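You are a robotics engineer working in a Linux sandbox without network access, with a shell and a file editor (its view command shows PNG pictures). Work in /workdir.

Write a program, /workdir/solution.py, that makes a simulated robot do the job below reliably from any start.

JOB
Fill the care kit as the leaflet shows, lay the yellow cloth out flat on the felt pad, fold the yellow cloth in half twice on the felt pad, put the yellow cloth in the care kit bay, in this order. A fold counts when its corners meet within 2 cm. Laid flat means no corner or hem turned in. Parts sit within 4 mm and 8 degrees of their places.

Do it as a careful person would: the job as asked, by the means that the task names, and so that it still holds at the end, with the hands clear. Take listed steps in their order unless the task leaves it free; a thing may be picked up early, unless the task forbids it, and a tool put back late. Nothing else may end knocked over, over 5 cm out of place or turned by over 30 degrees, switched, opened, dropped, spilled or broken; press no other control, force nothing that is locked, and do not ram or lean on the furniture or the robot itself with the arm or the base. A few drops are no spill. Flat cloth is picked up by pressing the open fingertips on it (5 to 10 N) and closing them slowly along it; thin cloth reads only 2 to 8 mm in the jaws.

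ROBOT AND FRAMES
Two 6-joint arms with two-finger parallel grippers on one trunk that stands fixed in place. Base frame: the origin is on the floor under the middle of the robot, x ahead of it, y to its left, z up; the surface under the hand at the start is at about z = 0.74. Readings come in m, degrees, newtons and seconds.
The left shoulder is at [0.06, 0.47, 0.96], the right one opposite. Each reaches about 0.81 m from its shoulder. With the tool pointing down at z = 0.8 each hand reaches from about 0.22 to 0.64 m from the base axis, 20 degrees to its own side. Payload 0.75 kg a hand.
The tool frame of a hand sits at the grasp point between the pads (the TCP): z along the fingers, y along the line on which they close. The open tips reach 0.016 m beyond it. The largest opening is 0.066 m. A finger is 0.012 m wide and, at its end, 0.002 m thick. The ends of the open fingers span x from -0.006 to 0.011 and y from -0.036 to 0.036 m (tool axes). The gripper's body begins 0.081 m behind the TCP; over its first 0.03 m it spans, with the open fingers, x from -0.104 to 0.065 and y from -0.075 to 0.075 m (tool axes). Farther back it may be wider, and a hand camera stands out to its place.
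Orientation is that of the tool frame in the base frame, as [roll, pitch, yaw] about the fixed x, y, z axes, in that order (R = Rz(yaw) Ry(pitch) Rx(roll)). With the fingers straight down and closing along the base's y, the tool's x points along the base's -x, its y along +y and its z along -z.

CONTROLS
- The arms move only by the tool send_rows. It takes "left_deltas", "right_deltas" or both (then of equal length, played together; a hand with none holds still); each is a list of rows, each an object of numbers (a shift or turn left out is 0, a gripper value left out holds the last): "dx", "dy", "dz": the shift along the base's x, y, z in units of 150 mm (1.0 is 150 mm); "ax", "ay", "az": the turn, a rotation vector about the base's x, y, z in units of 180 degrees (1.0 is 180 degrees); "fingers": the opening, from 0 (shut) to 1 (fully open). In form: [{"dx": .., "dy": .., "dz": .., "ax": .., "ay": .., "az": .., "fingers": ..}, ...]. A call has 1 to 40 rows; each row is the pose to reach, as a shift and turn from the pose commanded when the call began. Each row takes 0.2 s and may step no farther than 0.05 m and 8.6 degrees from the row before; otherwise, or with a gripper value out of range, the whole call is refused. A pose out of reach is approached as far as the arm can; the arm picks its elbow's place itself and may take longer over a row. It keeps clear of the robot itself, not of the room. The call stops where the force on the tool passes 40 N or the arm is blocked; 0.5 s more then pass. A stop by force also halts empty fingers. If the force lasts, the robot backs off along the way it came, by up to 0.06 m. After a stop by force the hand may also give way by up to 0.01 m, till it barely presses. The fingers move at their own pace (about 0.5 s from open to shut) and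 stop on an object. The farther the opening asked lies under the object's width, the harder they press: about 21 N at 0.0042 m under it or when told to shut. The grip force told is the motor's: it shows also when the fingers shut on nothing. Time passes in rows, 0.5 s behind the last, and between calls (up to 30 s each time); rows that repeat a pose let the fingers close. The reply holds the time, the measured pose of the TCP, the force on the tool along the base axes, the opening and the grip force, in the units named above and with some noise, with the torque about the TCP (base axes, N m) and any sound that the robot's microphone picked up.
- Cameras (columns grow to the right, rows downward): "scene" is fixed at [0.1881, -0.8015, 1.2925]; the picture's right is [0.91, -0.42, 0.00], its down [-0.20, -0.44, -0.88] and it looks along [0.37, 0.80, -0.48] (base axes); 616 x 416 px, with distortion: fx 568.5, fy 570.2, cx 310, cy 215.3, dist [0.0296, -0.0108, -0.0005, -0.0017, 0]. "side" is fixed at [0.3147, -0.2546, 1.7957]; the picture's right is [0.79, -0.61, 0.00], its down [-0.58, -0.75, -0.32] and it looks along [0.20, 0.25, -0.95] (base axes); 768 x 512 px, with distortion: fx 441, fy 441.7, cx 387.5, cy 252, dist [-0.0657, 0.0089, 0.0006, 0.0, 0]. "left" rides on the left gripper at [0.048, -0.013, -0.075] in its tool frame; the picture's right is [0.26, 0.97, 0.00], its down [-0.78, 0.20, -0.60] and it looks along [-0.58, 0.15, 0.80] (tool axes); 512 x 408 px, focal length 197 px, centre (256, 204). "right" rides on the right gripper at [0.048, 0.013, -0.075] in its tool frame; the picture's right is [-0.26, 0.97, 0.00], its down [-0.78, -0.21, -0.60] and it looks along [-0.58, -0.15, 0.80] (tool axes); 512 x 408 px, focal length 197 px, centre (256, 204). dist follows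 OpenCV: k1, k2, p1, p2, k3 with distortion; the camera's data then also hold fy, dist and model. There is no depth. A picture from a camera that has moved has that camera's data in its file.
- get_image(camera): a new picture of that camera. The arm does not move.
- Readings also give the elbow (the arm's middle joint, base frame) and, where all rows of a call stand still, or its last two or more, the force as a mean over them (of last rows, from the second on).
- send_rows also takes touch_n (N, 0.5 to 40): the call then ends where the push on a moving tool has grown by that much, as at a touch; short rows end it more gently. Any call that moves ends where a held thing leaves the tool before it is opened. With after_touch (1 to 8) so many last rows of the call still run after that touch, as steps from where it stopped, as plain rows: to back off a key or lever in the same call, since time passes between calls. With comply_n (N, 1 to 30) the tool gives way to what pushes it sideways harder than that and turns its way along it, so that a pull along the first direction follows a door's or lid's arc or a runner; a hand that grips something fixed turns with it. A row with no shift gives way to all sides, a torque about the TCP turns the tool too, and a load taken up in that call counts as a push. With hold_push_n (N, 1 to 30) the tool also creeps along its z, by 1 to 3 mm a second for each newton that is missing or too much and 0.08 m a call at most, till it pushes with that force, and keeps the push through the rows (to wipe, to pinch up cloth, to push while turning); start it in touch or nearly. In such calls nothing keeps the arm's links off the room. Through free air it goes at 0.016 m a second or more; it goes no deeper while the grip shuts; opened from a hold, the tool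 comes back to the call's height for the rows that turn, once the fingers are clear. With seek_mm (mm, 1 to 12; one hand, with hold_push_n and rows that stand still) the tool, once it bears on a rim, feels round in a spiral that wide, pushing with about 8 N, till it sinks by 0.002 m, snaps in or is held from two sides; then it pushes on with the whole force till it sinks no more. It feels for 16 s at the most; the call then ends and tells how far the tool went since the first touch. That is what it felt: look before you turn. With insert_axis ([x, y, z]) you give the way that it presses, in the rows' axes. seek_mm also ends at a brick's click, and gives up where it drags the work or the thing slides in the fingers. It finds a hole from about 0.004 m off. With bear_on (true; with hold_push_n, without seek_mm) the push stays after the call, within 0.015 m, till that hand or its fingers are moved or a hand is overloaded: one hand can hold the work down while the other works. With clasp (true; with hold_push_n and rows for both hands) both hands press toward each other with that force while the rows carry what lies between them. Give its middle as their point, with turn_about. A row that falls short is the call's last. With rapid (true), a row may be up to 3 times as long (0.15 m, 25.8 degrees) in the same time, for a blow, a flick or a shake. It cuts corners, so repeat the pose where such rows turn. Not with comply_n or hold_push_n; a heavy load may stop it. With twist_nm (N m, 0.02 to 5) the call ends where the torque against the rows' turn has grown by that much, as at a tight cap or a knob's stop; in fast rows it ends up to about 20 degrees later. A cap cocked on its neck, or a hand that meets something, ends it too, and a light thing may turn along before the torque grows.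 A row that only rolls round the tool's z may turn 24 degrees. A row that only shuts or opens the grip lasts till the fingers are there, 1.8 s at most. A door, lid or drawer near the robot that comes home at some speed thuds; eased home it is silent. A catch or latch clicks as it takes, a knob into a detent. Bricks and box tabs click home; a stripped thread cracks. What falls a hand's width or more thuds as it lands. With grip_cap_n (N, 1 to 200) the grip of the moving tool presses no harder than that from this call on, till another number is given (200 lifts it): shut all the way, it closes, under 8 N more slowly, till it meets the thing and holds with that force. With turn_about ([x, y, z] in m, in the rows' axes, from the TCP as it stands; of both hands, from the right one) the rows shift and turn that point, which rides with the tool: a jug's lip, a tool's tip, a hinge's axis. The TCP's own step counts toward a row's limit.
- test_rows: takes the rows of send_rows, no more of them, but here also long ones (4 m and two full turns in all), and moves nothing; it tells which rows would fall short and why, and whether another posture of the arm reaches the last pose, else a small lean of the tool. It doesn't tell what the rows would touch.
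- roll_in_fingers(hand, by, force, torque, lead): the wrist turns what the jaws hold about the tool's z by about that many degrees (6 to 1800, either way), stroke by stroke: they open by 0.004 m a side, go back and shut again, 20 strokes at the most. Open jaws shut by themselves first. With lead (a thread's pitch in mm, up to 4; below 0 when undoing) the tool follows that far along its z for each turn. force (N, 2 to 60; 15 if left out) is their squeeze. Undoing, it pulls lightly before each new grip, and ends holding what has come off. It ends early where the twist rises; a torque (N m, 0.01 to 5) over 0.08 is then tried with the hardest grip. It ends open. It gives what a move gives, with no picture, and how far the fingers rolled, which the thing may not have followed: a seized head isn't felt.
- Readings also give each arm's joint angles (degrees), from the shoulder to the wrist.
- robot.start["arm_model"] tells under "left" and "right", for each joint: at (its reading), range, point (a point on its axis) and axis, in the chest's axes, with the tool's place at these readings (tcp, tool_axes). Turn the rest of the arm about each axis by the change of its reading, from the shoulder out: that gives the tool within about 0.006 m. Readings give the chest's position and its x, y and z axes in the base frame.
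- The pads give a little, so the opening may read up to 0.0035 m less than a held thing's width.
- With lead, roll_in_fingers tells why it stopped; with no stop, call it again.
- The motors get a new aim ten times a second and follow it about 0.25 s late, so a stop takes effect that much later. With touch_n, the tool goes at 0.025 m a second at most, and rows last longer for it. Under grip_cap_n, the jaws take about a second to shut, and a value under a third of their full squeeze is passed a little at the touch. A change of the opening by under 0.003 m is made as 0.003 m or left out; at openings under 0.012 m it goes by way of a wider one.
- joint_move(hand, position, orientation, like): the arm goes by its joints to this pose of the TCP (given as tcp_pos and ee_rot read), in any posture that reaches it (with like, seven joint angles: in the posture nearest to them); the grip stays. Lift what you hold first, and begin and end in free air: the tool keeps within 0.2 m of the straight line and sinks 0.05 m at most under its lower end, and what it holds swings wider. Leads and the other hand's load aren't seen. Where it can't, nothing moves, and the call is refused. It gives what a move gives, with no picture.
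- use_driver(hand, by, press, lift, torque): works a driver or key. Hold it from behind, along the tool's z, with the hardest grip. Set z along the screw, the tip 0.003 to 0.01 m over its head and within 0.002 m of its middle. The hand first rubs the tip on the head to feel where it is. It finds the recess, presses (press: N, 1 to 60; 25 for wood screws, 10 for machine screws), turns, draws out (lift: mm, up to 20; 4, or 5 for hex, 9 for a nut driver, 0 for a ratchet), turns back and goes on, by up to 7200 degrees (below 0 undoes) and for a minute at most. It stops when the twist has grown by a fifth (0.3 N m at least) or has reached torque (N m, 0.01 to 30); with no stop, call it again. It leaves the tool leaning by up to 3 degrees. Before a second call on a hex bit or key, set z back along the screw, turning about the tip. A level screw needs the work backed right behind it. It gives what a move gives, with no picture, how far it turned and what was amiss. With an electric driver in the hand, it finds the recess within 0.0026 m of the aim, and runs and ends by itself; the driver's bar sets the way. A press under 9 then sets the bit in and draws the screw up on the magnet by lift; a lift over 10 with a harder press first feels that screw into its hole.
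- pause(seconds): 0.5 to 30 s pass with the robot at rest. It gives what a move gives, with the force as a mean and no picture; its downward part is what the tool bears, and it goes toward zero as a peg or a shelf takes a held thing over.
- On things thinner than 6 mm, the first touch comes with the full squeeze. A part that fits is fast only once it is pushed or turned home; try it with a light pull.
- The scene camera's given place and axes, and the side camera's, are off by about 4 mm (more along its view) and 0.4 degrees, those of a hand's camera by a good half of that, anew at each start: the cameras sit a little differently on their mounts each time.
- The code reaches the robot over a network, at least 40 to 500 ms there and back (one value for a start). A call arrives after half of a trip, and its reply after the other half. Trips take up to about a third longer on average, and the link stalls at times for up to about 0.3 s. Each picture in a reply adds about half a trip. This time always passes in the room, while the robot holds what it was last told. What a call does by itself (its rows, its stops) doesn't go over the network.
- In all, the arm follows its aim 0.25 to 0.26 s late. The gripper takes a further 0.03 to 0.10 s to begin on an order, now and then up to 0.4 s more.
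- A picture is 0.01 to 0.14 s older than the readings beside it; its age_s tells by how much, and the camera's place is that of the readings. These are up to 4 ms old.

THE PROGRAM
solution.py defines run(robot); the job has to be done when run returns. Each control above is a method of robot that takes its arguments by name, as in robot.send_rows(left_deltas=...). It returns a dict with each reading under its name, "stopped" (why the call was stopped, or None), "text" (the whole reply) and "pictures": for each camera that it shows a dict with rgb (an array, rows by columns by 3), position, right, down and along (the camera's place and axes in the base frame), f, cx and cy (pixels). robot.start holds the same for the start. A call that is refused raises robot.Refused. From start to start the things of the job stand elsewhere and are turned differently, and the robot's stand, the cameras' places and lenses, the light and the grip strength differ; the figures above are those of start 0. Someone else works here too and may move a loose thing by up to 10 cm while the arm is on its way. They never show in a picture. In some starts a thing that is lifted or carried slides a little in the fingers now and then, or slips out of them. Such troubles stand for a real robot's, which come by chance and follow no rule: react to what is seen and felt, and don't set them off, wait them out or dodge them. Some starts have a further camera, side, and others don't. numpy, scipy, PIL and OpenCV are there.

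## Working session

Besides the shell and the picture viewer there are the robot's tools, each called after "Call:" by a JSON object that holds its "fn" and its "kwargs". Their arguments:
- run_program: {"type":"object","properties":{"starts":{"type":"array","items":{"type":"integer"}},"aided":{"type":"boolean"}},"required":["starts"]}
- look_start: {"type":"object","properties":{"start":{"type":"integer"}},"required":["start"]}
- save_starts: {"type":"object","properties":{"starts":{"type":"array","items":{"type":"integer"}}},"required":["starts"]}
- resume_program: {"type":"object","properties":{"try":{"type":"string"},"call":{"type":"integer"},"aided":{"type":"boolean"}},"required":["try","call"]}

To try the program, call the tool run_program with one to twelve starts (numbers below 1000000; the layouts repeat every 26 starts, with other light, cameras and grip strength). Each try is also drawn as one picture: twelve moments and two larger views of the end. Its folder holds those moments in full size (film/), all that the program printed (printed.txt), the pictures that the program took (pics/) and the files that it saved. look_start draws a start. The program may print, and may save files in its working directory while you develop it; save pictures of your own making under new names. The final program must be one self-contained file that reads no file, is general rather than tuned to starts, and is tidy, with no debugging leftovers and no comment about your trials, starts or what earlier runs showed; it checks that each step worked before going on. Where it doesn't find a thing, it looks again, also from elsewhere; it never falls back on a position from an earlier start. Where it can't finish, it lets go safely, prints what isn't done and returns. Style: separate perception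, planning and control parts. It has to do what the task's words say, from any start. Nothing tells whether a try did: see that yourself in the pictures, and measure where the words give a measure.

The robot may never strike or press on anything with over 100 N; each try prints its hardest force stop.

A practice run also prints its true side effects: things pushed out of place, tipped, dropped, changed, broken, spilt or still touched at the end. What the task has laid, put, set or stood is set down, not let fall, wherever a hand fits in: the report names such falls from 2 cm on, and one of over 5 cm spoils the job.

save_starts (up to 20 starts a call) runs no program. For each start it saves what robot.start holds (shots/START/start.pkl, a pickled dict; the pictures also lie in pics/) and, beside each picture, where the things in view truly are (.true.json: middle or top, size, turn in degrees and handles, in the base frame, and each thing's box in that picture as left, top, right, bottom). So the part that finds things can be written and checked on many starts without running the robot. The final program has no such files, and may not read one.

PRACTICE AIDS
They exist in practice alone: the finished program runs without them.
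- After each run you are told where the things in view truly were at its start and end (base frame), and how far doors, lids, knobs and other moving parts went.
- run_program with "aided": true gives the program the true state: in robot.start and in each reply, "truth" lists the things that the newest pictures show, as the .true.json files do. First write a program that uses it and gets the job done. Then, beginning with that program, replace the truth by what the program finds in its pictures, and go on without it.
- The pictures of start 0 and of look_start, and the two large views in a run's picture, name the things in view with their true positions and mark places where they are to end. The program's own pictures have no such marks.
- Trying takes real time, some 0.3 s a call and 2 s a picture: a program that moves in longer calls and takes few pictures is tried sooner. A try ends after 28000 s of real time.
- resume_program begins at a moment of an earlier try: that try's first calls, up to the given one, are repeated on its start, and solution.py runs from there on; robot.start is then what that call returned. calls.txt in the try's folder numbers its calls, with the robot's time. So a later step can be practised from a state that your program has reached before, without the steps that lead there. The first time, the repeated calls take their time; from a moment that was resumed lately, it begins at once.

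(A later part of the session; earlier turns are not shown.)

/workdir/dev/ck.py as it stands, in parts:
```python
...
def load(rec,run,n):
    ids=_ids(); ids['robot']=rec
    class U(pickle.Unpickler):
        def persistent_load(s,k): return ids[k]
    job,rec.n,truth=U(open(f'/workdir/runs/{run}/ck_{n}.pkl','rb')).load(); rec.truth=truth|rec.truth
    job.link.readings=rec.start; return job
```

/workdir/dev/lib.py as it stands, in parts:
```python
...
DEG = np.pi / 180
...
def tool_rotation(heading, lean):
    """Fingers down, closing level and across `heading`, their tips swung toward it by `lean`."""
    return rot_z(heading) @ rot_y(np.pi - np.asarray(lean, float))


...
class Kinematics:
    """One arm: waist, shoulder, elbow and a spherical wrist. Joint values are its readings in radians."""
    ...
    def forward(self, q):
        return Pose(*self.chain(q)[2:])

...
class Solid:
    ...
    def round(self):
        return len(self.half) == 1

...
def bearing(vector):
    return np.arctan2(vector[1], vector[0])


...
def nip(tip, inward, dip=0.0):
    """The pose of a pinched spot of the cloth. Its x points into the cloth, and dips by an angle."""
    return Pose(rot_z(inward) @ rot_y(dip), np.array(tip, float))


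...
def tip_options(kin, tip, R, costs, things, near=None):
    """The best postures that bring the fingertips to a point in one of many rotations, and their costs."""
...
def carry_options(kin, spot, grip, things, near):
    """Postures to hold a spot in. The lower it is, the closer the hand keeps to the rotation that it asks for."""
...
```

View /workdir/view/a.png

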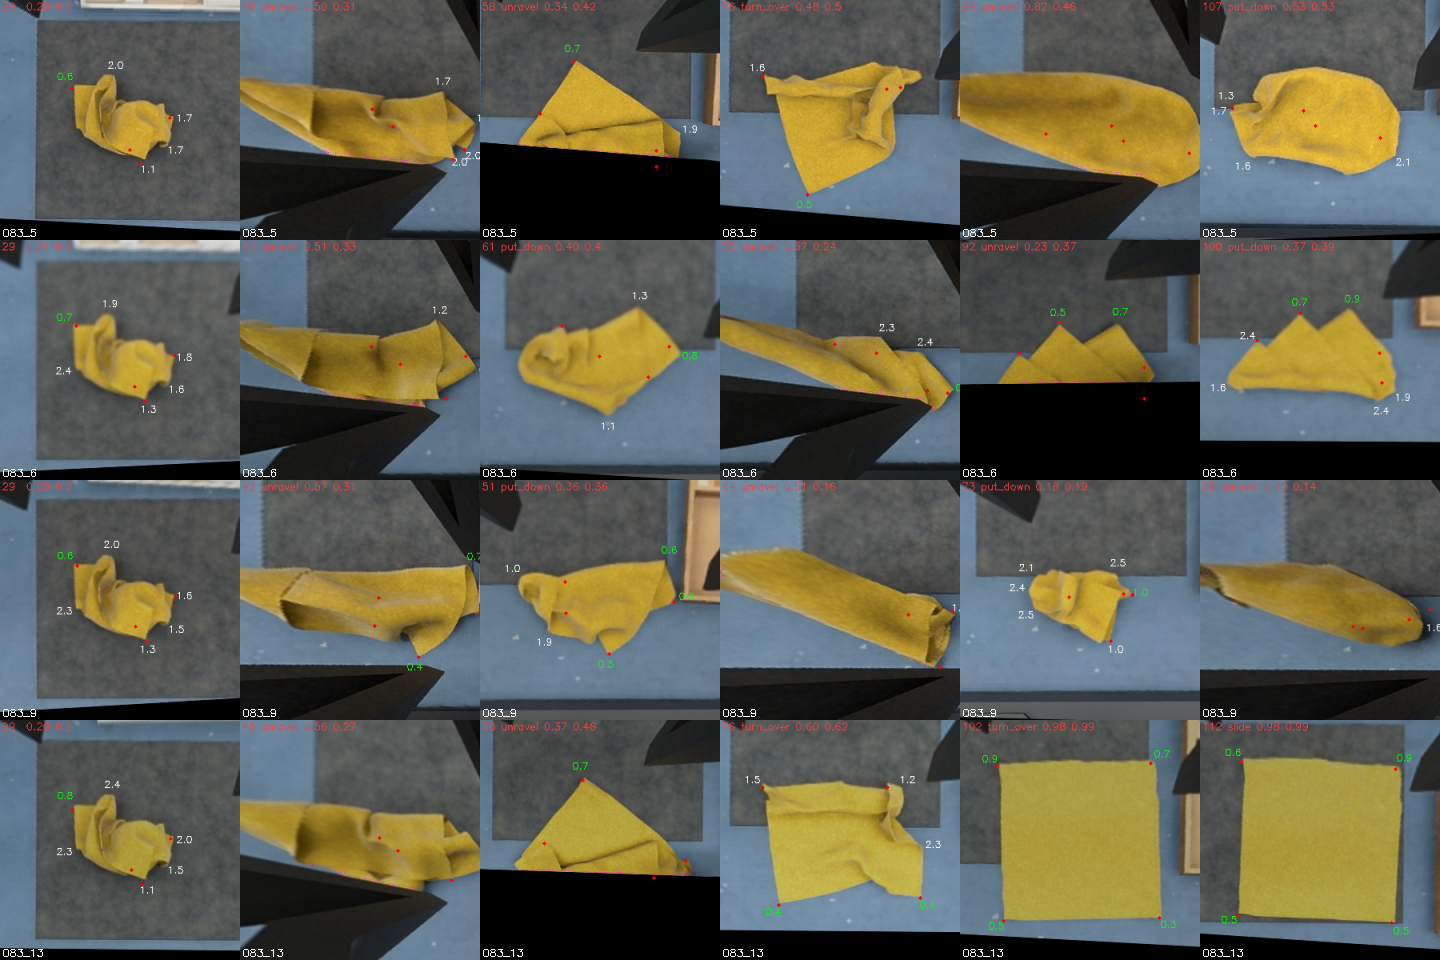

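```bash
cd /workdir/dev; sed -n '1,175p' src/c_perception.py; python - <<'E'
import pickle
m=pickle.load(open('/workdir/shots/0/start.pkl','rb'))['arm_model']
print(m['right']['range'])
E
```

```text
# ======================================================================================
# Perception: pictures, and the fitting of shapes to their colours and edges
# ======================================================================================

RANDOM = np.random.default_rng(0)
ODD_COLOUR = 0.05      # the density of colours that no material explains


def camera_pose(picture):
    axes = np.array([picture["right"], picture["down"], picture["along"]]).T
    return Pose(Rotation.from_matrix(axes).as_matrix(), np.array(picture["position"], float))


def sample(image, pixels):
    """An image's values at fractional pixels of any shape; zero outside it."""
    flat = pixels.reshape(-1, 2).astype(np.float32)
    padded = np.vstack([flat, np.zeros((-len(flat) % 1000, 2), np.float32)]).reshape(-1, 1000, 2)
    values = cv2.remap(image, padded, None, cv2.INTER_LINEAR)
    return values.reshape(padded.size // 2, -1)[:len(flat)].reshape(pixels.shape[:-1] + image.shape[2:])


def table_gain(rgb):
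    """How much brighter than TABLE_COLOUR the table shows in a picture, by channel."""
    colours = rgb[::2, ::2].reshape(-1, 3).astype(float)
    blue = colours[(colours[:, 2] > 1.22 * colours[:, 0]) & (colours[:, 1] > colours[:, 0]) & (colours[:, 2] > 80)]
    return np.median(blue, axis=0) / TABLE_COLOUR if len(blue) > 500 else np.ones(3)


class View:
    """A picture with the camera's pose, in colours that are evened out by the gain."""

    def __init__(self, picture, pose, gain):
        self.pose = pose
        self.focal = np.array([picture["f"], picture.get("fy", picture["f"])])
        self.centre = np.array([picture["cx"], picture["cy"]]) - 0.5
        rgb = np.ascontiguousarray(picture["rgb"])
        if "dist" in picture:
            matrix = np.vstack([np.c_[np.diag(self.focal), self.centre], UP])
            rgb = cv2.undistort(rgb, matrix, np.array(picture["dist"], float))
        self.rgb = (rgb / gain).astype(np.float32)
        self.clear = np.zeros(rgb.shape[:2], np.float32)
        self.clear[2:-2, 2:-2] = 1
        self._likelihoods = {}
        self.expect([])

    def project(self, points):
        return self.project_local(self.pose.local(points))

    def project_local(self, points):
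        return points[..., :2] / np.maximum(points[..., 2:], 0.004) * self.focal + self.centre

    def rays(self, pixels):
        flat = (np.asarray(pixels) - self.centre) / self.focal
        return np.concatenate([flat, np.ones_like(flat[..., :1])], -1) @ self.pose.R.T

    def on_level(self, pixels, height):
        rays = self.rays(pixels)
        return self.pose.p + rays * (height - self.pose.p[2]) / np.minimum(rays[..., 2:], -1e-3)

    def paint(self, image, points, value, margin=0):
        """Fills the picture of the convex hull of points."""
        local = self.pose.local(points)
        ahead, behind = local[local[:, 2] > 0.004], local[local[:, 2] <= 0.004]
        if len(ahead):
            a, b = ahead[:, None], behind[None]
            crossings = (a + (b - a) * (a[..., 2:] - 0.004) / (a[..., 2:] - b[..., 2:])).reshape(-1, 3)
            pixels = self.project_local(np.vstack([ahead, crossings]))
            hull = cv2.convexHull(np.round(pixels).astype(np.int32))
            cv2.fillConvexPoly(image, hull, value)
            if margin:
                cv2.polylines(image, [hull], True, value, 2 * margin)

    def hide_fingers(self, tool, gap):
        for piece, side in itertools.product(FINGER, (1, -1)):
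            self.paint(self.clear, tool.apply((piece + [0, gap / 2, 0]) * [1, side, 1]), 0, margin=2)

    def hide_arm(self, hand):
        _, joints, _, _ = hand.kin.chain(hand.posture)
        cube = np.array(list(itertools.product((-1, 1), repeat=3)))
        for ends in (joints[1:3], joints[2:4]):
            self.paint(self.clear, (ends[:, None] + 1.3 * FOREARM_RADIUS * cube).reshape(-1, 3), 0)
        for box in GRIPPER:
            self.paint(self.clear, hand.pose.apply(box.mean(0) + cube * (np.ptp(box, axis=0) / 2 + 0.01)), 0)
        self.hide_fingers(hand.pose, hand.gap)

    def yellowness(self):
        return (self.rgb[..., 1] - self.rgb[..., 2]) / (self.rgb[..., 1] + 60)

    def likelihood(self, material):
        if material not in self._likelihoods:
            logs = np.log(cv2.GaussianBlur(self.rgb, (0, 0), 0.6) + 8)
            tone = np.dstack([logs[..., 0] - logs[..., 1], logs[..., 2] - logs[..., 1], np.log(self.rgb.mean(2) + 8)])
            mean, spread = np.array(MATERIALS[material], np.float32)
            misfit = (((tone - mean) / spread) ** 2).sum(2)
            self._likelihoods[material] = (1 + misfit / 7) ** -5 / (14 * spread.prod()) + np.float32(ODD_COLOUR)
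        return self._likelihoods[material]

    def expect(self, grounds, covers=()):
        """Tells what lies behind a thing that is looked for, and what may stand before it."""
        self.grounds, self.covers = list(grounds), list(covers)
        self._evidence = {}

    def table_top(self):
        """The pixels within the outline of the bare table."""
        bare = cv2.morphologyEx((self.likelihood("table") > 40).astype(np.uint8), cv2.MORPH_OPEN, np.ones((7, 7)))
        _, labels, stats, centres = cv2.connectedComponentsWithStats(bare)
        spots = self.on_level(centres, TABLE)[:, :2]
        inside = np.all((spots > WORK_AREA[0]) & (spots < WORK_AREA[1]), axis=1)
        keep = (stats[:, cv2.CC_STAT_AREA] > 300) & inside
        keep[1 + np.argmax(np.r_[stats[1:, cv2.CC_STAT_AREA], -1]):][:1] = True
        pixels, top = cv2.findNonZero(bare * keep[labels]), np.zeros_like(self.clear)
        return top if pixels is None else cv2.fillConvexPoly(top, cv2.convexHull(pixels), 1)

    def evidence(self, material):
        """By pixel, how much better a material explains the colour than what is expected there."""
        if "ground" not in self._evidence:
            ground, known = self.likelihood("table"), self.table_top()
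            for thing in self.grounds:
                area = np.zeros_like(known)
                self.paint(area, thing.pose.apply(thing.shape.corners), 1, margin=1)
                ground = np.where(area > 0, np.maximum(ground, self.likelihood(thing.shape.solids[0].material)), ground)
                known = np.maximum(known, area)
            for thing in self.covers:
                self.paint(known, thing.pose.apply(thing.shape.corners), 0)
            self.known, self._evidence["ground"] = known * self.clear, ground
        if material not in self._evidence:
            odds = np.log(self.likelihood(material) / self._evidence["ground"])
            self._evidence[material] = np.dstack([np.clip(odds, -3, 5) * self.known, self.known])
        return self._evidence[material]

    def sees(self, points, things):
        """Which points are neither behind the fingers nor behind one of the things."""
        seen = (sample(self.clear, self.project(points)) > 0.99) & (self.pose.local(points)[:, 2] > 0.02)
        rays, lengths = unit(self.pose.p - points), np.linalg.norm(self.pose.p - points, axis=1)
        for thing in things:
            nearest = ((thing.middle - points) * rays).sum(1)
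            near = seen & (np.linalg.norm(points + nearest[:, None] * rays - thing.middle, axis=1) < thing.shape.extent)
            ends = np.clip(nearest[near, None] + [-thing.shape.extent, thing.shape.extent], 0.003, lengths[near, None])
            sight = points[near, None] + np.linspace(*ends.T, 24, axis=1)[..., None] * rays[near, None]
            seen[near] = thing.distance(sight).min(1, initial=1) > -0.0004
        return seen


def colour_match(view, shape, R, p, thin=1):
    """For many poses: the summed evidence for the shape, and the pixels that it was seen in."""
    total = np.zeros((len(p), 2))
    turned = (view.pose.R.T @ R).astype(np.float32).swapaxes(-1, -2)
    origin = view.pose.local(p).astype(np.float32)[:, None]
    for material, points, faces in shape.skin:
        local = points[::thin].astype(np.float32) @ turned + origin
        facing = -(local * (faces[::thin].astype(np.float32) @ turned)).sum(-1)
        area = np.maximum(facing, 0) / np.maximum(local[..., 2], 0.03) ** 3 * view.focal.prod() * thin
        total += np.einsum("ij,ijk->ik", area, sample(view.evidence(material), view.project_local(local)))
    return total.T


def colour_score(views, shape, R, p, thin=1):
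    """For many poses: the mean evidence in each view, summed. A view that shows little counts for less."""
    score = 0
    for view in views:
        evidence, pixels = colour_match(view, shape, R, p, thin)
        distance = np.linalg.norm(p + R[..., 2] * shape.height / 2 - view.pose.p, axis=-1)
        whole = view.focal.prod() * shape.radius * (shape.radius + shape.height) / np.maximum(distance, 0.05) ** 2
        score = score + evidence / (pixels + 0.3 * whole + 20)
    return score


def climb(score, pose, basis, rounds=10, count=200):
    """Cross-entropy search for the nudge of a pose, within about `basis`, that scores best."""
    size = basis.shape[1]
    mean, spread = np.zeros(size), np.eye(size)
    for turn in range(rounds):
        draws = RANDOM.multivariate_normal(mean, spread, count)
[[-175.0, 175.0], [-104.0, 70.0], [0.0, 0.0], [2.0, 178.0], [-175.0, 175.0], [-105.0, 126.0], [-175.0, 175.0]]
```

```bash
cd /workdir/dev; sed -n '175,602p' src/c_perception.py
```

```text
        draws = RANDOM.multivariate_normal(mean, spread, count)
        steps = draws @ basis.T
        scores = score(rot_exp(steps[:, :3]) @ pose.R, pose.p + steps[:, 3:], turn / rounds)
        best = draws[np.argsort(-scores * (1 - 0.002 * np.sign(scores) * (draws ** 2).sum(1)))[:count // 8]]
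        mean, spread = best.mean(0), 0.75 * np.cov(best.T) + 0.25 * spread
    return mean


def fit_colours(views, thing, basis, thin=3):
    best = climb(lambda R, p, _: sum(colour_match(view, thing.shape, R, p, thin)[0] for view in views), thing.pose, basis)
    return Thing(thing.shape, thing.pose.nudged(basis @ best))


def colour_support(views, thing):
    """The mean evidence for a thing, and the number of pixels that it rests on."""
    evidence, pixels = sum(colour_match(view, thing.shape, thing.pose.R[None], thing.pose.p[None])[:, 0] for view in views)
    return evidence / (pixels + 20), pixels


def edge_frames(view, points, along):
    """The pixels of edge points given in the camera's frame, and the edges' left normals there."""
    pixels = view.project_local(points)
    tangents = unit(view.project_local(points + 1e-3 * along) - pixels)
    return pixels, np.stack([tangents[..., 1], -tangents[..., 0]], -1)


def colour_rise(change, contrast):
    signed = np.any(contrast != 0, axis=-1)
    return np.where(signed, (change * contrast).sum(-1), np.linalg.norm(change, axis=-1) / 1.5)


def find_edges(view, outline, pose, reach):
    """For each point, its pixel, its normal, how far along that the edge lies, and whether there is one."""
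    local = view.pose.inverse() @ pose
    pixels, normals = edge_frames(view, local.apply(outline.points), outline.along @ local.R.T)
    steps = np.arange(-reach - 1.25, reach + 1.3, 0.5)
    lines = pixels[:, None] + steps[:, None] * normals[:, None]
    aside = normals[:, None, ::-1] * [1, -1]
    profile = sum(sample(view.rgb, lines + k * aside) for k in (-1, 0, 1)) / 3
    rise = colour_rise(profile[:, 3:] - profile[:, :-3], outline.contrast[:, None])
    places = (steps[3:] + steps[:-3]) / 2
    peak = np.argmax(rise[:, 1:-1] * np.exp(-0.5 * (places[1:-1] / reach) ** 2), axis=1) + 1
    before, best, after = (rise[np.arange(len(peak)), peak + k] for k in (-1, 0, 1))
    offsets = places[peak] + 0.25 * (before - after) / np.minimum(before - 2 * best + after, -1e-6)
    return pixels, normals, offsets, (best > 7) & (best >= before) & (best >= after)


@dataclass
class Fit:
    pose: Pose
    step: np.ndarray          # in units of the basis
    doubt: np.ndarray         # its covariance
    support: float            # the share of the visible outline that lies on edges
    count: int


def fit_edges(view, outline, pose, basis, step=None, noise=1.0):
    """Nudges a pose within about `basis` till its outline lies on the picture's nearest edges."""
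    size = basis.shape[1]
    step = np.zeros(size) if step is None else step
    if len(outline.points) < 5:
        return Fit(pose, np.zeros(size), np.eye(size), 0.0, 0)
    for reach in (5, 3, 2, 2):
        moved = pose.nudged(basis @ step)
        pixels, normals, offsets, found = find_edges(view, outline, moved, reach)
        points = moved.apply(outline.points)
        depths = view.pose.local(points)[:, 2]
        slack = 0.7 + 0.00022 * view.focal[0] / depths
        gradient = np.c_[normals * view.focal, -(normals * (pixels - view.centre)).sum(1)] @ view.pose.R.T / depths[:, None]
        A = np.c_[np.cross(points - moved.p, gradient), gradient] @ basis
        change = np.zeros(size)
        for scale in reach * np.array([0.6, 0.4, 0.25, 0.25]):
            misses = (offsets - A @ change) / slack
            weights = found / (1 + (misses / scale) ** 2) / (noise * slack) ** 2
            doubt = np.linalg.inv(A.T * weights @ A + np.eye(size))
            change = doubt @ (A.T * weights @ offsets - step)
        step = step + change
    hits = found & (np.abs(offsets - A @ change) < slack)
    return Fit(pose.nudged(basis @ step), step, doubt, hits.mean(), hits.sum())


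def seek_edges(view, outline, pose, basis, blur=4.0):
    """A rough step toward the picture's edges, from too far off for `fit_edges`."""
    outline = outline.where(slice(None, None, 1 + len(outline.points) // 300))

    def score(R, p, progress):
        width = max(1.0, blur * (1 - progress))
        smooth = cv2.GaussianBlur(view.rgb, (0, 0), width)
        turned = (view.pose.R.T @ R).swapaxes(-1, -2)
        pixels, normals = edge_frames(view, outline.points @ turned + view.pose.local(p)[:, None], outline.along @ turned)
        change = sample(smooth, pixels + width * normals) - sample(smooth, pixels - width * normals)
        return (np.tanh(colour_rise(change, outline.contrast) / 25) * sample(view.clear, pixels)).sum(1)

    return climb(score, pose, basis, rounds=12, count=320)


def fit_outline(view, outline, pose, basis, noise=1.0):
    """Fits an outline to the nearest edges, or to farther ones where those suit it better."""
    fits = [fit_edges(view, outline, pose, basis, noise=noise)]
    if fits[0].support < 0.88 and len(outline.points) >= 5:
        fits.append(fit_edges(view, outline, pose, basis, seek_edges(view, outline, pose, basis), noise))
    return max(fits, key=lambda fit: fit.support - 0.004 * fit.step @ fit.step)


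def visible_outline(view, thing, others=()):
    """The part of a thing's outline that is in sight, thinned to a few pixels, and its share of the whole."""
    outline = thing.shape.outline(thing.pose.local(view.pose.p))
    cells = np.round(view.project(thing.pose.apply(outline.points)) / 4)
    outline = outline.where(np.unique(cells, axis=0, return_index=True)[1])
    seen = view.sees(thing.pose.apply(outline.points), [thing, *others])
    return outline.where(seen), seen.mean()


def search(views, shape, rests, turns, area=WORK_AREA):
    """The best pose of a shape on the table. `rests` are its ways to lie there, as poses over the origin."""
    spacing = float(np.clip(shape.radius / 2, 0.007, 0.03))
    places = np.stack(np.meshgrid(*[np.arange(a, b + spacing, spacing) for a, b in zip(*area)], [0]), -1).reshape(-1, 3)
    thin = max(1, sum(len(points) for _, points, _ in shape.skin) // 70) | 1
    candidates = []
    for rest, turn in itertools.product(rests, turns):
        pose = upright(0, 0, 0, turn) @ rest
        scores = colour_score(views, shape, pose.R[None], places + pose.p, thin)
        candidates.append((scores.max(), pose.shifted(places[np.argmax(scores)])))
    things = []
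    for _, pose in sorted(candidates, key=lambda candidate: -candidate[0])[:3]:
        basis = freedom(pose, [UP * 0.25], np.eye(3)[:2] * spacing, pivot=Thing(shape, pose).middle)
        things.append(fit_colours(views, Thing(shape, pose), basis))
    return max(things, key=lambda thing: colour_score(views, shape, thing.pose.R[None], thing.pose.p[None])[0])


class Calibration:
    """A Kalman filter over what is not known of the arms, and over the places of the tray and the pad.

    Each arm has constant joint offsets, play that changes with its posture, and its camera's seat."""

    SPREADS = {"offsets": np.array([1.5, 1.5, 2.0, 3.0, 3.0, 3.0]) * DEG,
               "play": np.array([0.08, 0.10, 0.12, 0.2, 0.2, 0.2]) * DEG,
               "seat": np.r_[np.full(3, 0.25 * DEG), np.full(3, 0.003)]}
    LOOSE = np.array([8 * DEG, 0.03, 0.03])

    def __init__(self, hands, landmarks):
        sizes = [((hand, kind), 6) for hand in hands for kind in self.SPREADS] + [(name, 3) for name in landmarks]
        ends = np.cumsum([size for _, size in sizes])
        self.at = {key: slice(end - size, end) for (key, size), end in zip(sizes, ends)}
        self.state = np.zeros(ends[-1])
        self.doubt = np.diag(np.concatenate([self.SPREADS.get(key[1], self.LOOSE) for key, _ in sizes]) ** 2)

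    def offsets(self, hand):
        return self.state[self.at[hand, "offsets"]] + self.state[self.at[hand, "play"]]

    def seat(self, hand):
        return self.state[self.at[hand, "seat"]]

    def landmark(self, name):
        yaw, x, y = self.state[self.at[name]]
        return upright(x, y, TABLE, yaw)

    def loosen(self, key, spread, kept=1.0):
        at = self.at[key]
        self.state[at] *= kept
        self.doubt[at] *= kept
        self.doubt[:, at] *= kept
        self.doubt[at, at] += np.diag(np.square(spread))

    def place(self, name, pose):
        self.loosen(name, self.LOOSE, kept=0)
        self.state[self.at[name]] = pose.yaw, pose.p[0], pose.p[1]

    def moved(self, hand, angle):
        kept = np.exp(-angle / (40 * DEG))
        self.loosen((hand, "play"), self.SPREADS["play"] * np.sqrt(1 - kept ** 2), kept)

    def effects(self, eye, pose, landmark=None):
        """How each unknown moves a thing in the sight of a hand's camera; without a landmark, the hand itself."""
        axes, points, R, _ = eye.kin.chain(eye.posture)
        J = np.zeros((6, len(self.state)))
        J[:, self.at[eye.hand, "seat"]] = -freedom(pose, R.T, R.T, pivot=eye.camera.p)
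        if landmark:
            joints = -np.vstack([axes.T, np.cross(axes, pose.p - points).T])
            J[:, self.at[eye.hand, "offsets"]] = J[:, self.at[eye.hand, "play"]] = joints
            J[:, self.at[landmark]] = sliding(pose, 1, 1)
        return J

    def basis(self, J):
        return np.linalg.cholesky(J @ self.doubt @ J.T + 1e-12 * np.eye(6))

    def learn(self, J, step, doubt=None):
        gain = self.doubt @ np.linalg.solve(self.basis(J), J).T
        self.state += gain @ step
        if doubt is not None:
            self.doubt -= gain @ (np.eye(6) - doubt) @ gain.T


class Hand:
    """Where a hand and its camera truly are, by its readings and the calibration."""

    def __init__(self, link, hand, calibration):
        start = link.robot.start
        self.link, self.hand, self.calibration = link, hand, calibration
        self.kin = Kinematics(start["arm_model"][hand], np.array(start["chest position"]))
        self.mount = self._read_pose().inverse() @ camera_pose(start["pictures"][hand])
        self.gain, self.seated = None, False
        self.last_look = self.joints

    def _read_pose(self):
        readings = self.link.readings
        rotation = Rotation.from_euler("xyz", readings[self.hand + "_ee_rot"], degrees=True)
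        return Pose(rotation.as_matrix(), np.array(readings[self.hand + "_tcp_pos"]))

    @property
    def joints(self):
        """The joint readings, sharpened by the finer reading of the tool's place."""
        q = np.array(self.link.readings[self.hand + "_joint angles"])[Kinematics.JOINTS] * DEG
        weights = np.repeat([1 / (0.1 * DEG), 1 / 0.00015], 3)
        A = np.vstack([self.kin.jacobian(q) * weights[:, None], np.eye(6) / (0.04 * DEG)])
        b = np.r_[self.kin.forward(q).step_to(self._read_pose()) * weights, np.zeros(6)]
        return q + np.linalg.lstsq(A, b, rcond=None)[0]

    @property
    def offsets(self):
        return self.calibration.offsets(self.hand)

    @property
    def posture(self):
        return self.joints + self.offsets

    @property
    def pose(self):
        return self.kin.forward(self.posture)

    @property
    def seat(self):
        return self.mount.nudged(self.calibration.seat(self.hand))

    @property
    def camera(self):
        return self.pose @ self.seat

    @property
    def gap(self):
        return self.link.readings[self.hand + "_finger_gap"]

    def look(self):
        picture = self.link.picture(self.hand)
        self.calibration.moved(self.hand, np.abs(self.joints - self.last_look).max())
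        self.last_look = self.joints
        if self.gain is None:
            self.gain = table_gain(picture["rgb"])
        view = View(picture, self.camera, self.gain)
        view.hide_fingers(self.pose, self.gap)
        return view

    def register_fingers(self, view):
        """Finds the camera's seat from a picture of the open fingers. Tells whether they were made out."""
        mirror = [1, np.sign(self.mount.p[1]), 1]
        outline = Outline.join([Outline.of_lines(edge * mirror, 0.001) for edge in FINGER_EDGES])
        view.clear[:] = 1
        for last in (False, True):
            J = self.calibration.effects(self, self.pose)
            fit = fit_outline(view, outline, self.pose, self.calibration.basis(J), noise=1.2)
            if fit.support > 0.7:
                self.calibration.learn(J, fit.step, fit.doubt if last else None)
                view.pose = self.camera
        view.hide_fingers(self.pose, self.gap)
        return fit.support > 0.7

    def register(self, view, name, others):
        """Corrects the calibration, and the view's pose with it, by a landmark.

        Tells whether that was where it should be, or None if too little of it is in sight."""
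        before, found = self.calibration.state.copy(), None
        J = self.calibration.effects(self, self.calibration.landmark(name), name)
        rough = np.linalg.norm(self.calibration.basis(J)[3:]) > 0.006
        for stage in ("colours", "outline", "last")[0 if rough else 2:]:
            thing = Thing(SHAPES[name], self.calibration.landmark(name))
            J = self.calibration.effects(self, thing.pose, name)
            basis, (outline, share) = self.calibration.basis(J), visible_outline(view, thing, others)
            if len(outline.points) < 50 or share < (0.4 if rough or name == "pad" else 0):
                break
            if stage == "colours":
                step = climb(lambda R, p, _: colour_match(view, thing.shape, R, p, 3)[0], thing.pose, 1.5 * basis) * 1.5
            elif stage == "outline":
                step = fit_edges(view, outline, thing.pose, basis, seek_edges(view, outline, thing.pose, basis / 2) / 2).step
            else:
                fit = fit_outline(view, outline, thing.pose, basis)
                step, found = fit.step, fit.support > (0.78 if rough else 0.68) and fit.step @ fit.step < 50
                LOG(f"   reg {self.hand} {name} r{int(rough)} sup {fit.support:.2f} n {fit.count} chi {step @ step:.1f}") if not found or step @ step > 10 or fit.support < .8 else 0
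            self.calibration.learn(J, step, fit.doubt if found else None)
            view.pose = self.camera
        if not found:
            self.calibration.state = before
            view.pose = self.camera
        return found


def LOG(*words):
    print(*words, file=open("log.txt", "a"))


class Scene:
    """Where the things are believed to be. `riders` are the parts in the tray, with their poses in its frame."""

    LANDMARKS = ("tray", "pad")
    GROUNDS = ("tray", "pad", "stick block")

    def __init__(self, link, calibration):
        self.link, self.calibration = link, calibration
        self.things, self.riders = {}, {}
        self.table_edge = None

    def others(self, *names):
        return [thing for name, thing in self.things.items() if name not in names]

    def put(self, name, pose):
        self.things[name] = Thing(SHAPES[name], pose)

    def ground(self, points):
        """The points dropped onto the table, the pad or the floor of the bay."""
        height = TABLE
        for name, area, level in (("pad", PAD.solids[0], FELT), ("tray", BAY, TABLE + BAY.bottom)):
            within = np.abs(self.things[name].pose.local(points)[..., :2] - area.centre) < area.half
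            height = np.where(within.all(-1), level, height)
        return np.concatenate([points[..., :2], height[..., None]], -1)

    def from_pad_edge(self, points):
        beyond = np.abs(self.things["pad"].pose.local(points)[..., :2]) - PAD.solids[0].half
        return np.abs(beyond.max(-1))

    def _follow_landmarks(self):
        for name in self.things.keys() & self.LANDMARKS:
            self.put(name, self.calibration.landmark(name))
        for name, pose in self.riders.items():
            self.put(name, self.things["tray"].pose @ pose)

    def _expect(self, views, name, covered=True):
        covers = [thing for other, thing in self.things.items() if other not in (name, *self.GROUNDS)]
        for view in views:
            view.expect([self.things[ground] for ground in self.GROUNDS if ground != name and ground in self.things],
                        covers if covered else [])

    def fixed_view(self):
        picture = self.link.picture("scene")
        return View(picture, camera_pose(picture), table_gain(picture["rgb"]))

    def look(self, hand, held=None):
        """A picture from a hand, its pose corrected by the landmarks in it."""
        view = hand.look()
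        if not hand.seated and hand.gap > OPENING - 0.002:
            hand.seated = hand.register_fingers(view)
        load = [Thing(held.shape, hand.pose @ held.pose)] if held else []
        clear, view.registered = view.clear, {}
        cloth = cv2.morphologyEx((view.yellowness() > 0.3).astype(np.uint8), cv2.MORPH_OPEN, np.ones((7, 7)))
        view.clear = clear * (1 - cv2.dilate(cloth, np.ones((13, 13))))
        for name in self.LANDMARKS:
            if name in self.things:
                self._expect([view], name)
                view.registered[name] = hand.register(view, name, self.others(name) + load)
        view.clear = clear
        self._follow_landmarks()
        return view

    def find_landmark(self, name, hand, view):
        """Looks for the tray or the pad anywhere in a hand's view. Tells whether it was found."""
        views = [view, self.fixed_view()]
        self._expect(views, name)
        pose = search(views, SHAPES[name], [STANDING], np.arange(-60, 91, 30) * DEG).pose
        for turn in (0, np.pi, np.pi / 2):
            self.calibration.place(name, pose @ upright(0, 0, 0, turn))
            if hand.register(view, name, self.others(name)):
                self.put(name, pose)
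                self._follow_landmarks()
                return True
        return False

    def find(self, name, views):
        """Looks for a loose thing anywhere, standing or lying. Tells whether it was found."""
        self.things.pop(name, None)
        self.riders.pop(name, None)
        shape = SHAPES[name]
        self._expect(views, name)
        rests = [LEAFLET_REST if shape is LEAFLET else STANDING]
        turns = [0] if shape.round or shape is LEAFLET else np.arange(0, 180, 30) * DEG
        found = [search(views, shape, rests, turns)]
        support = [colour_support(views, found[0])]
        LOG(f"   find {name} {found[0].pose.p.round(3)} {np.round(support[0], 1).tolist()}")
        if support[0][0] > 2 and support[0][1] > 150:
            self.things[name] = found[0]
        return name in self.things

    def find_sticks(self, views):
        """Tells the sticks that are not in the tray apart, in the holes of their block."""
        block = self.things["stick block"].pose
        sticks = [part for part in PARTS if part.swatch and part.name not in self.riders]
        self._expect(views, None, covered=False)
        holes = block.apply(STICK_HOLES)
        scores = np.array([colour_score(views, stick.shape, block.R[None], holes) for stick in sticks])
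        for row, hole in zip(*linear_sum_assignment(-scores)):
            self.things.pop(sticks[row].name, None)
            LOG(f"   stick {sticks[row].name} {scores[row].round(1)}")
            if scores[row, hole] > -1:
                self.put(sticks[row].name, Pose(block.R, holes[hole]))

    def refine(self, name, view):
        """Fits a thing anew to a close view. Tells whether it was there."""
        thing, others = self.things[name], self.others(name)
        self._expect([view], name, covered=False)
        turn = 1e-4 if thing.shape.round and thing.pose.R[2, 2] ** 2 > 0.5 else 3 * DEG
        basis = freedom(thing.pose, [UP * turn], np.diag([0.003, 0.003, 0.0003]), thing.middle)
        fits = [fit_outline(view, visible_outline(view, start, others)[0], start.pose, basis)
                for start in (thing, fit_colours([view], thing, basis[:, :3] * 1.5))]
        fit = max(fits, key=lambda fit: fit.support)
        evidence, pixels = colour_support([view], Thing(thing.shape, fit.pose))
        LOG(f"   refine {[(round(float(f.support), 2), ((f.pose.p - thing.pose.p) * 1000).round(1).tolist()) for f in fits]} n {fit.count} col {evidence:.1f} {pixels:.0f}")
        if evidence < 0.8 or fit.support < 0.3:
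            return False
        self.put(name, fit.pose)
        return True

    def fit_held(self, tool, view, held):
        """How a part sits in the fingers, or None if it isn't made out there."""
        x, y, z = tool.R.T
        pose, fits = tool @ held.pose, []
        for turn, shift in ((1 * DEG, 0.001), (5 * DEG, 0.004)):
            basis = freedom(pose, [y * turn, x * 0.6 * DEG, z * 0.6 * DEG], [x * shift, z * shift, y * 0.0005], tool.apply(PADS))
            fits.append(fit_outline(view, visible_outline(view, Thing(held.shape, pose))[0], pose, basis, noise=1.5))
        LOG(f"   held {[(round(float(f.support), 2), (held.pose.step_to(tool.inverse() @ f.pose) * [57, 57, 57, 1000, 1000, 1000]).round(1).tolist()) for f in fits]} n {fits[0].count}")
        fit = fits[int(fits[1].support > fits[0].support + 0.08)]
        return Thing(held.shape, tool.inverse() @ fit.pose) if fit.support > 0.2 else None
```

```bash
cd /workdir/dev; python - <<'E'
import pickle,lib
from lib import *
s=pickle.load(open('/workdir/shots/0/start.pkl','rb'))
kr=Kinematics(s['arm_model']['right'],np.array(s['chest position'])); kl=Kinematics(s['arm_model']['left'],np.array(s['chest position']))
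print(kr.hand,kr.upper,kr.fore)
for P in ((.45,.0),(.45,.1),(.52,.1),(.40,.2),(.5,.18)):
  for z in (.90,.96,1.1):
    h,l=np.array(list(itertools.product(range(-30,141,5),range(70,111,5)))).T
    R=tool_rotation(h*DEG,l*DEG); q,c=tip_options(kr,np.array([*P,z]),R,((l-90)/20.)**2,[])
    if len(c):
        i=np.argmin(c); T=kr.forward(q[i]); print(P,z,(q[i]/DEG).round(),round(c[i],1),'head',round(bearing(T.R[:,2])/DEG),'lean',round(np.arccos(-T.R[2,2])/DEG))
    else: print(P,z,None)
  for z in (1.25,1.32):
    q,c=carry_options(kl,nip([*P,z],-50*DEG),tool_rotation(0,10*DEG),[],None); print('  left',z,len(c) and ((q[np.argmin(c)]/DEG).round(),c.min().round(1)))
E
```

```text
0.19972693859367094 0.30582839959689806 0.29995409648811266
(0.45, 0.0) 0.9 [ 71.  63.  48. -80.  87. 110.] 3.1 head -20 lean 80
(0.45, 0.0) 0.96 [ 71.  57.  47. -80.  88. 104.] 2.8 head -20 lean 80
(0.45, 0.0) 1.1 [ 58.  13.  89. -67.  23.  73.] 2.5 head 35 lean 70
  left 1.25 (array([50., 18., 47., -0., 53.,  0.]), np.float64(3.0))
  left 1.32 (array([50., 17., 42., -0., 47.,  0.]), np.float64(4.7))
(0.45, 0.1) 0.9 [ 72.  63.  44. -81.  64. 101.] 3.1 head 5 lean 75
(0.45, 0.1) 0.96 [ 40.  56.  45.  79.  63. -95.] 2.8 head 105 lean 75
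(0.45, 0.1) 1.1 [ 60.  28.  66. -41.  22.  44.] 1.6 head 45 lean 70
  left 1.25 (array([43., 15., 41.,  2., 78., -7.]), np.float64(1.7))
  left 1.32 (array([43.,  9., 45.,  2., 64., -8.]), np.float64(3.0))
(0.52, 0.1) 0.9 [ 63.  61.  44. -76.  46.  91.] 3.1 head 15 lean 70
(0.52, 0.1) 0.96 [ 40.  55.  44.  71.  45. -83.] 2.7 head 85 lean 70
(0.52, 0.1) 1.1 [52. 38. 49. -4. 23.  4.] 1.0 head 50 lean 70
  left 1.25 (array([ 38.,  16.,  46.,   3.,  59., -13.]), np.float64(2.6))
  left 1.32 (array([ 38.,  15.,  41.,   4.,  53., -13.]), np.float64(4.2))
(0.4, 0.2) 0.9 [ 73.  61.  44. -76.  36.  88.] 3.0 head 35 lean 70
(0.4, 0.2) 0.96 [ 71.  53.  47. -69.  31.  77.] 2.6 head 40 lean 70
(0.4, 0.2) 1.1 [ 66.  43.  44. -31.  22.  32.] 1.0 head 55 lean 75
  left 1.25 (array([ 37.,   7.,  44.,   3.,  99., -12.]), np.float64(0.5))
  left 1.32 (array([ 37.,   3.,  41.,   3.,  90., -12.]), np.float64(1.6))
(0.5, 0.18) 0.9 [ 51.  65.  36.  62.  20. -67.] 3.3 head 70 lean 70
(0.5, 0.18) 0.96 [ 58.  58.  38. -28.  16.  30.] 2.6 head 50 lean 70
(0.5, 0.18) 1.1 [ 52.  53.  32.  51.  16. -51.] 3.4 head 65 lean 85
  left 1.25 (array([ 32.,  13.,  45.,   4.,  77., -18.]), np.float64(1.4))
  left 1.32 (array([ 32.,   7.,  48.,   5.,  64., -19.]), np.float64(3.0))
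```

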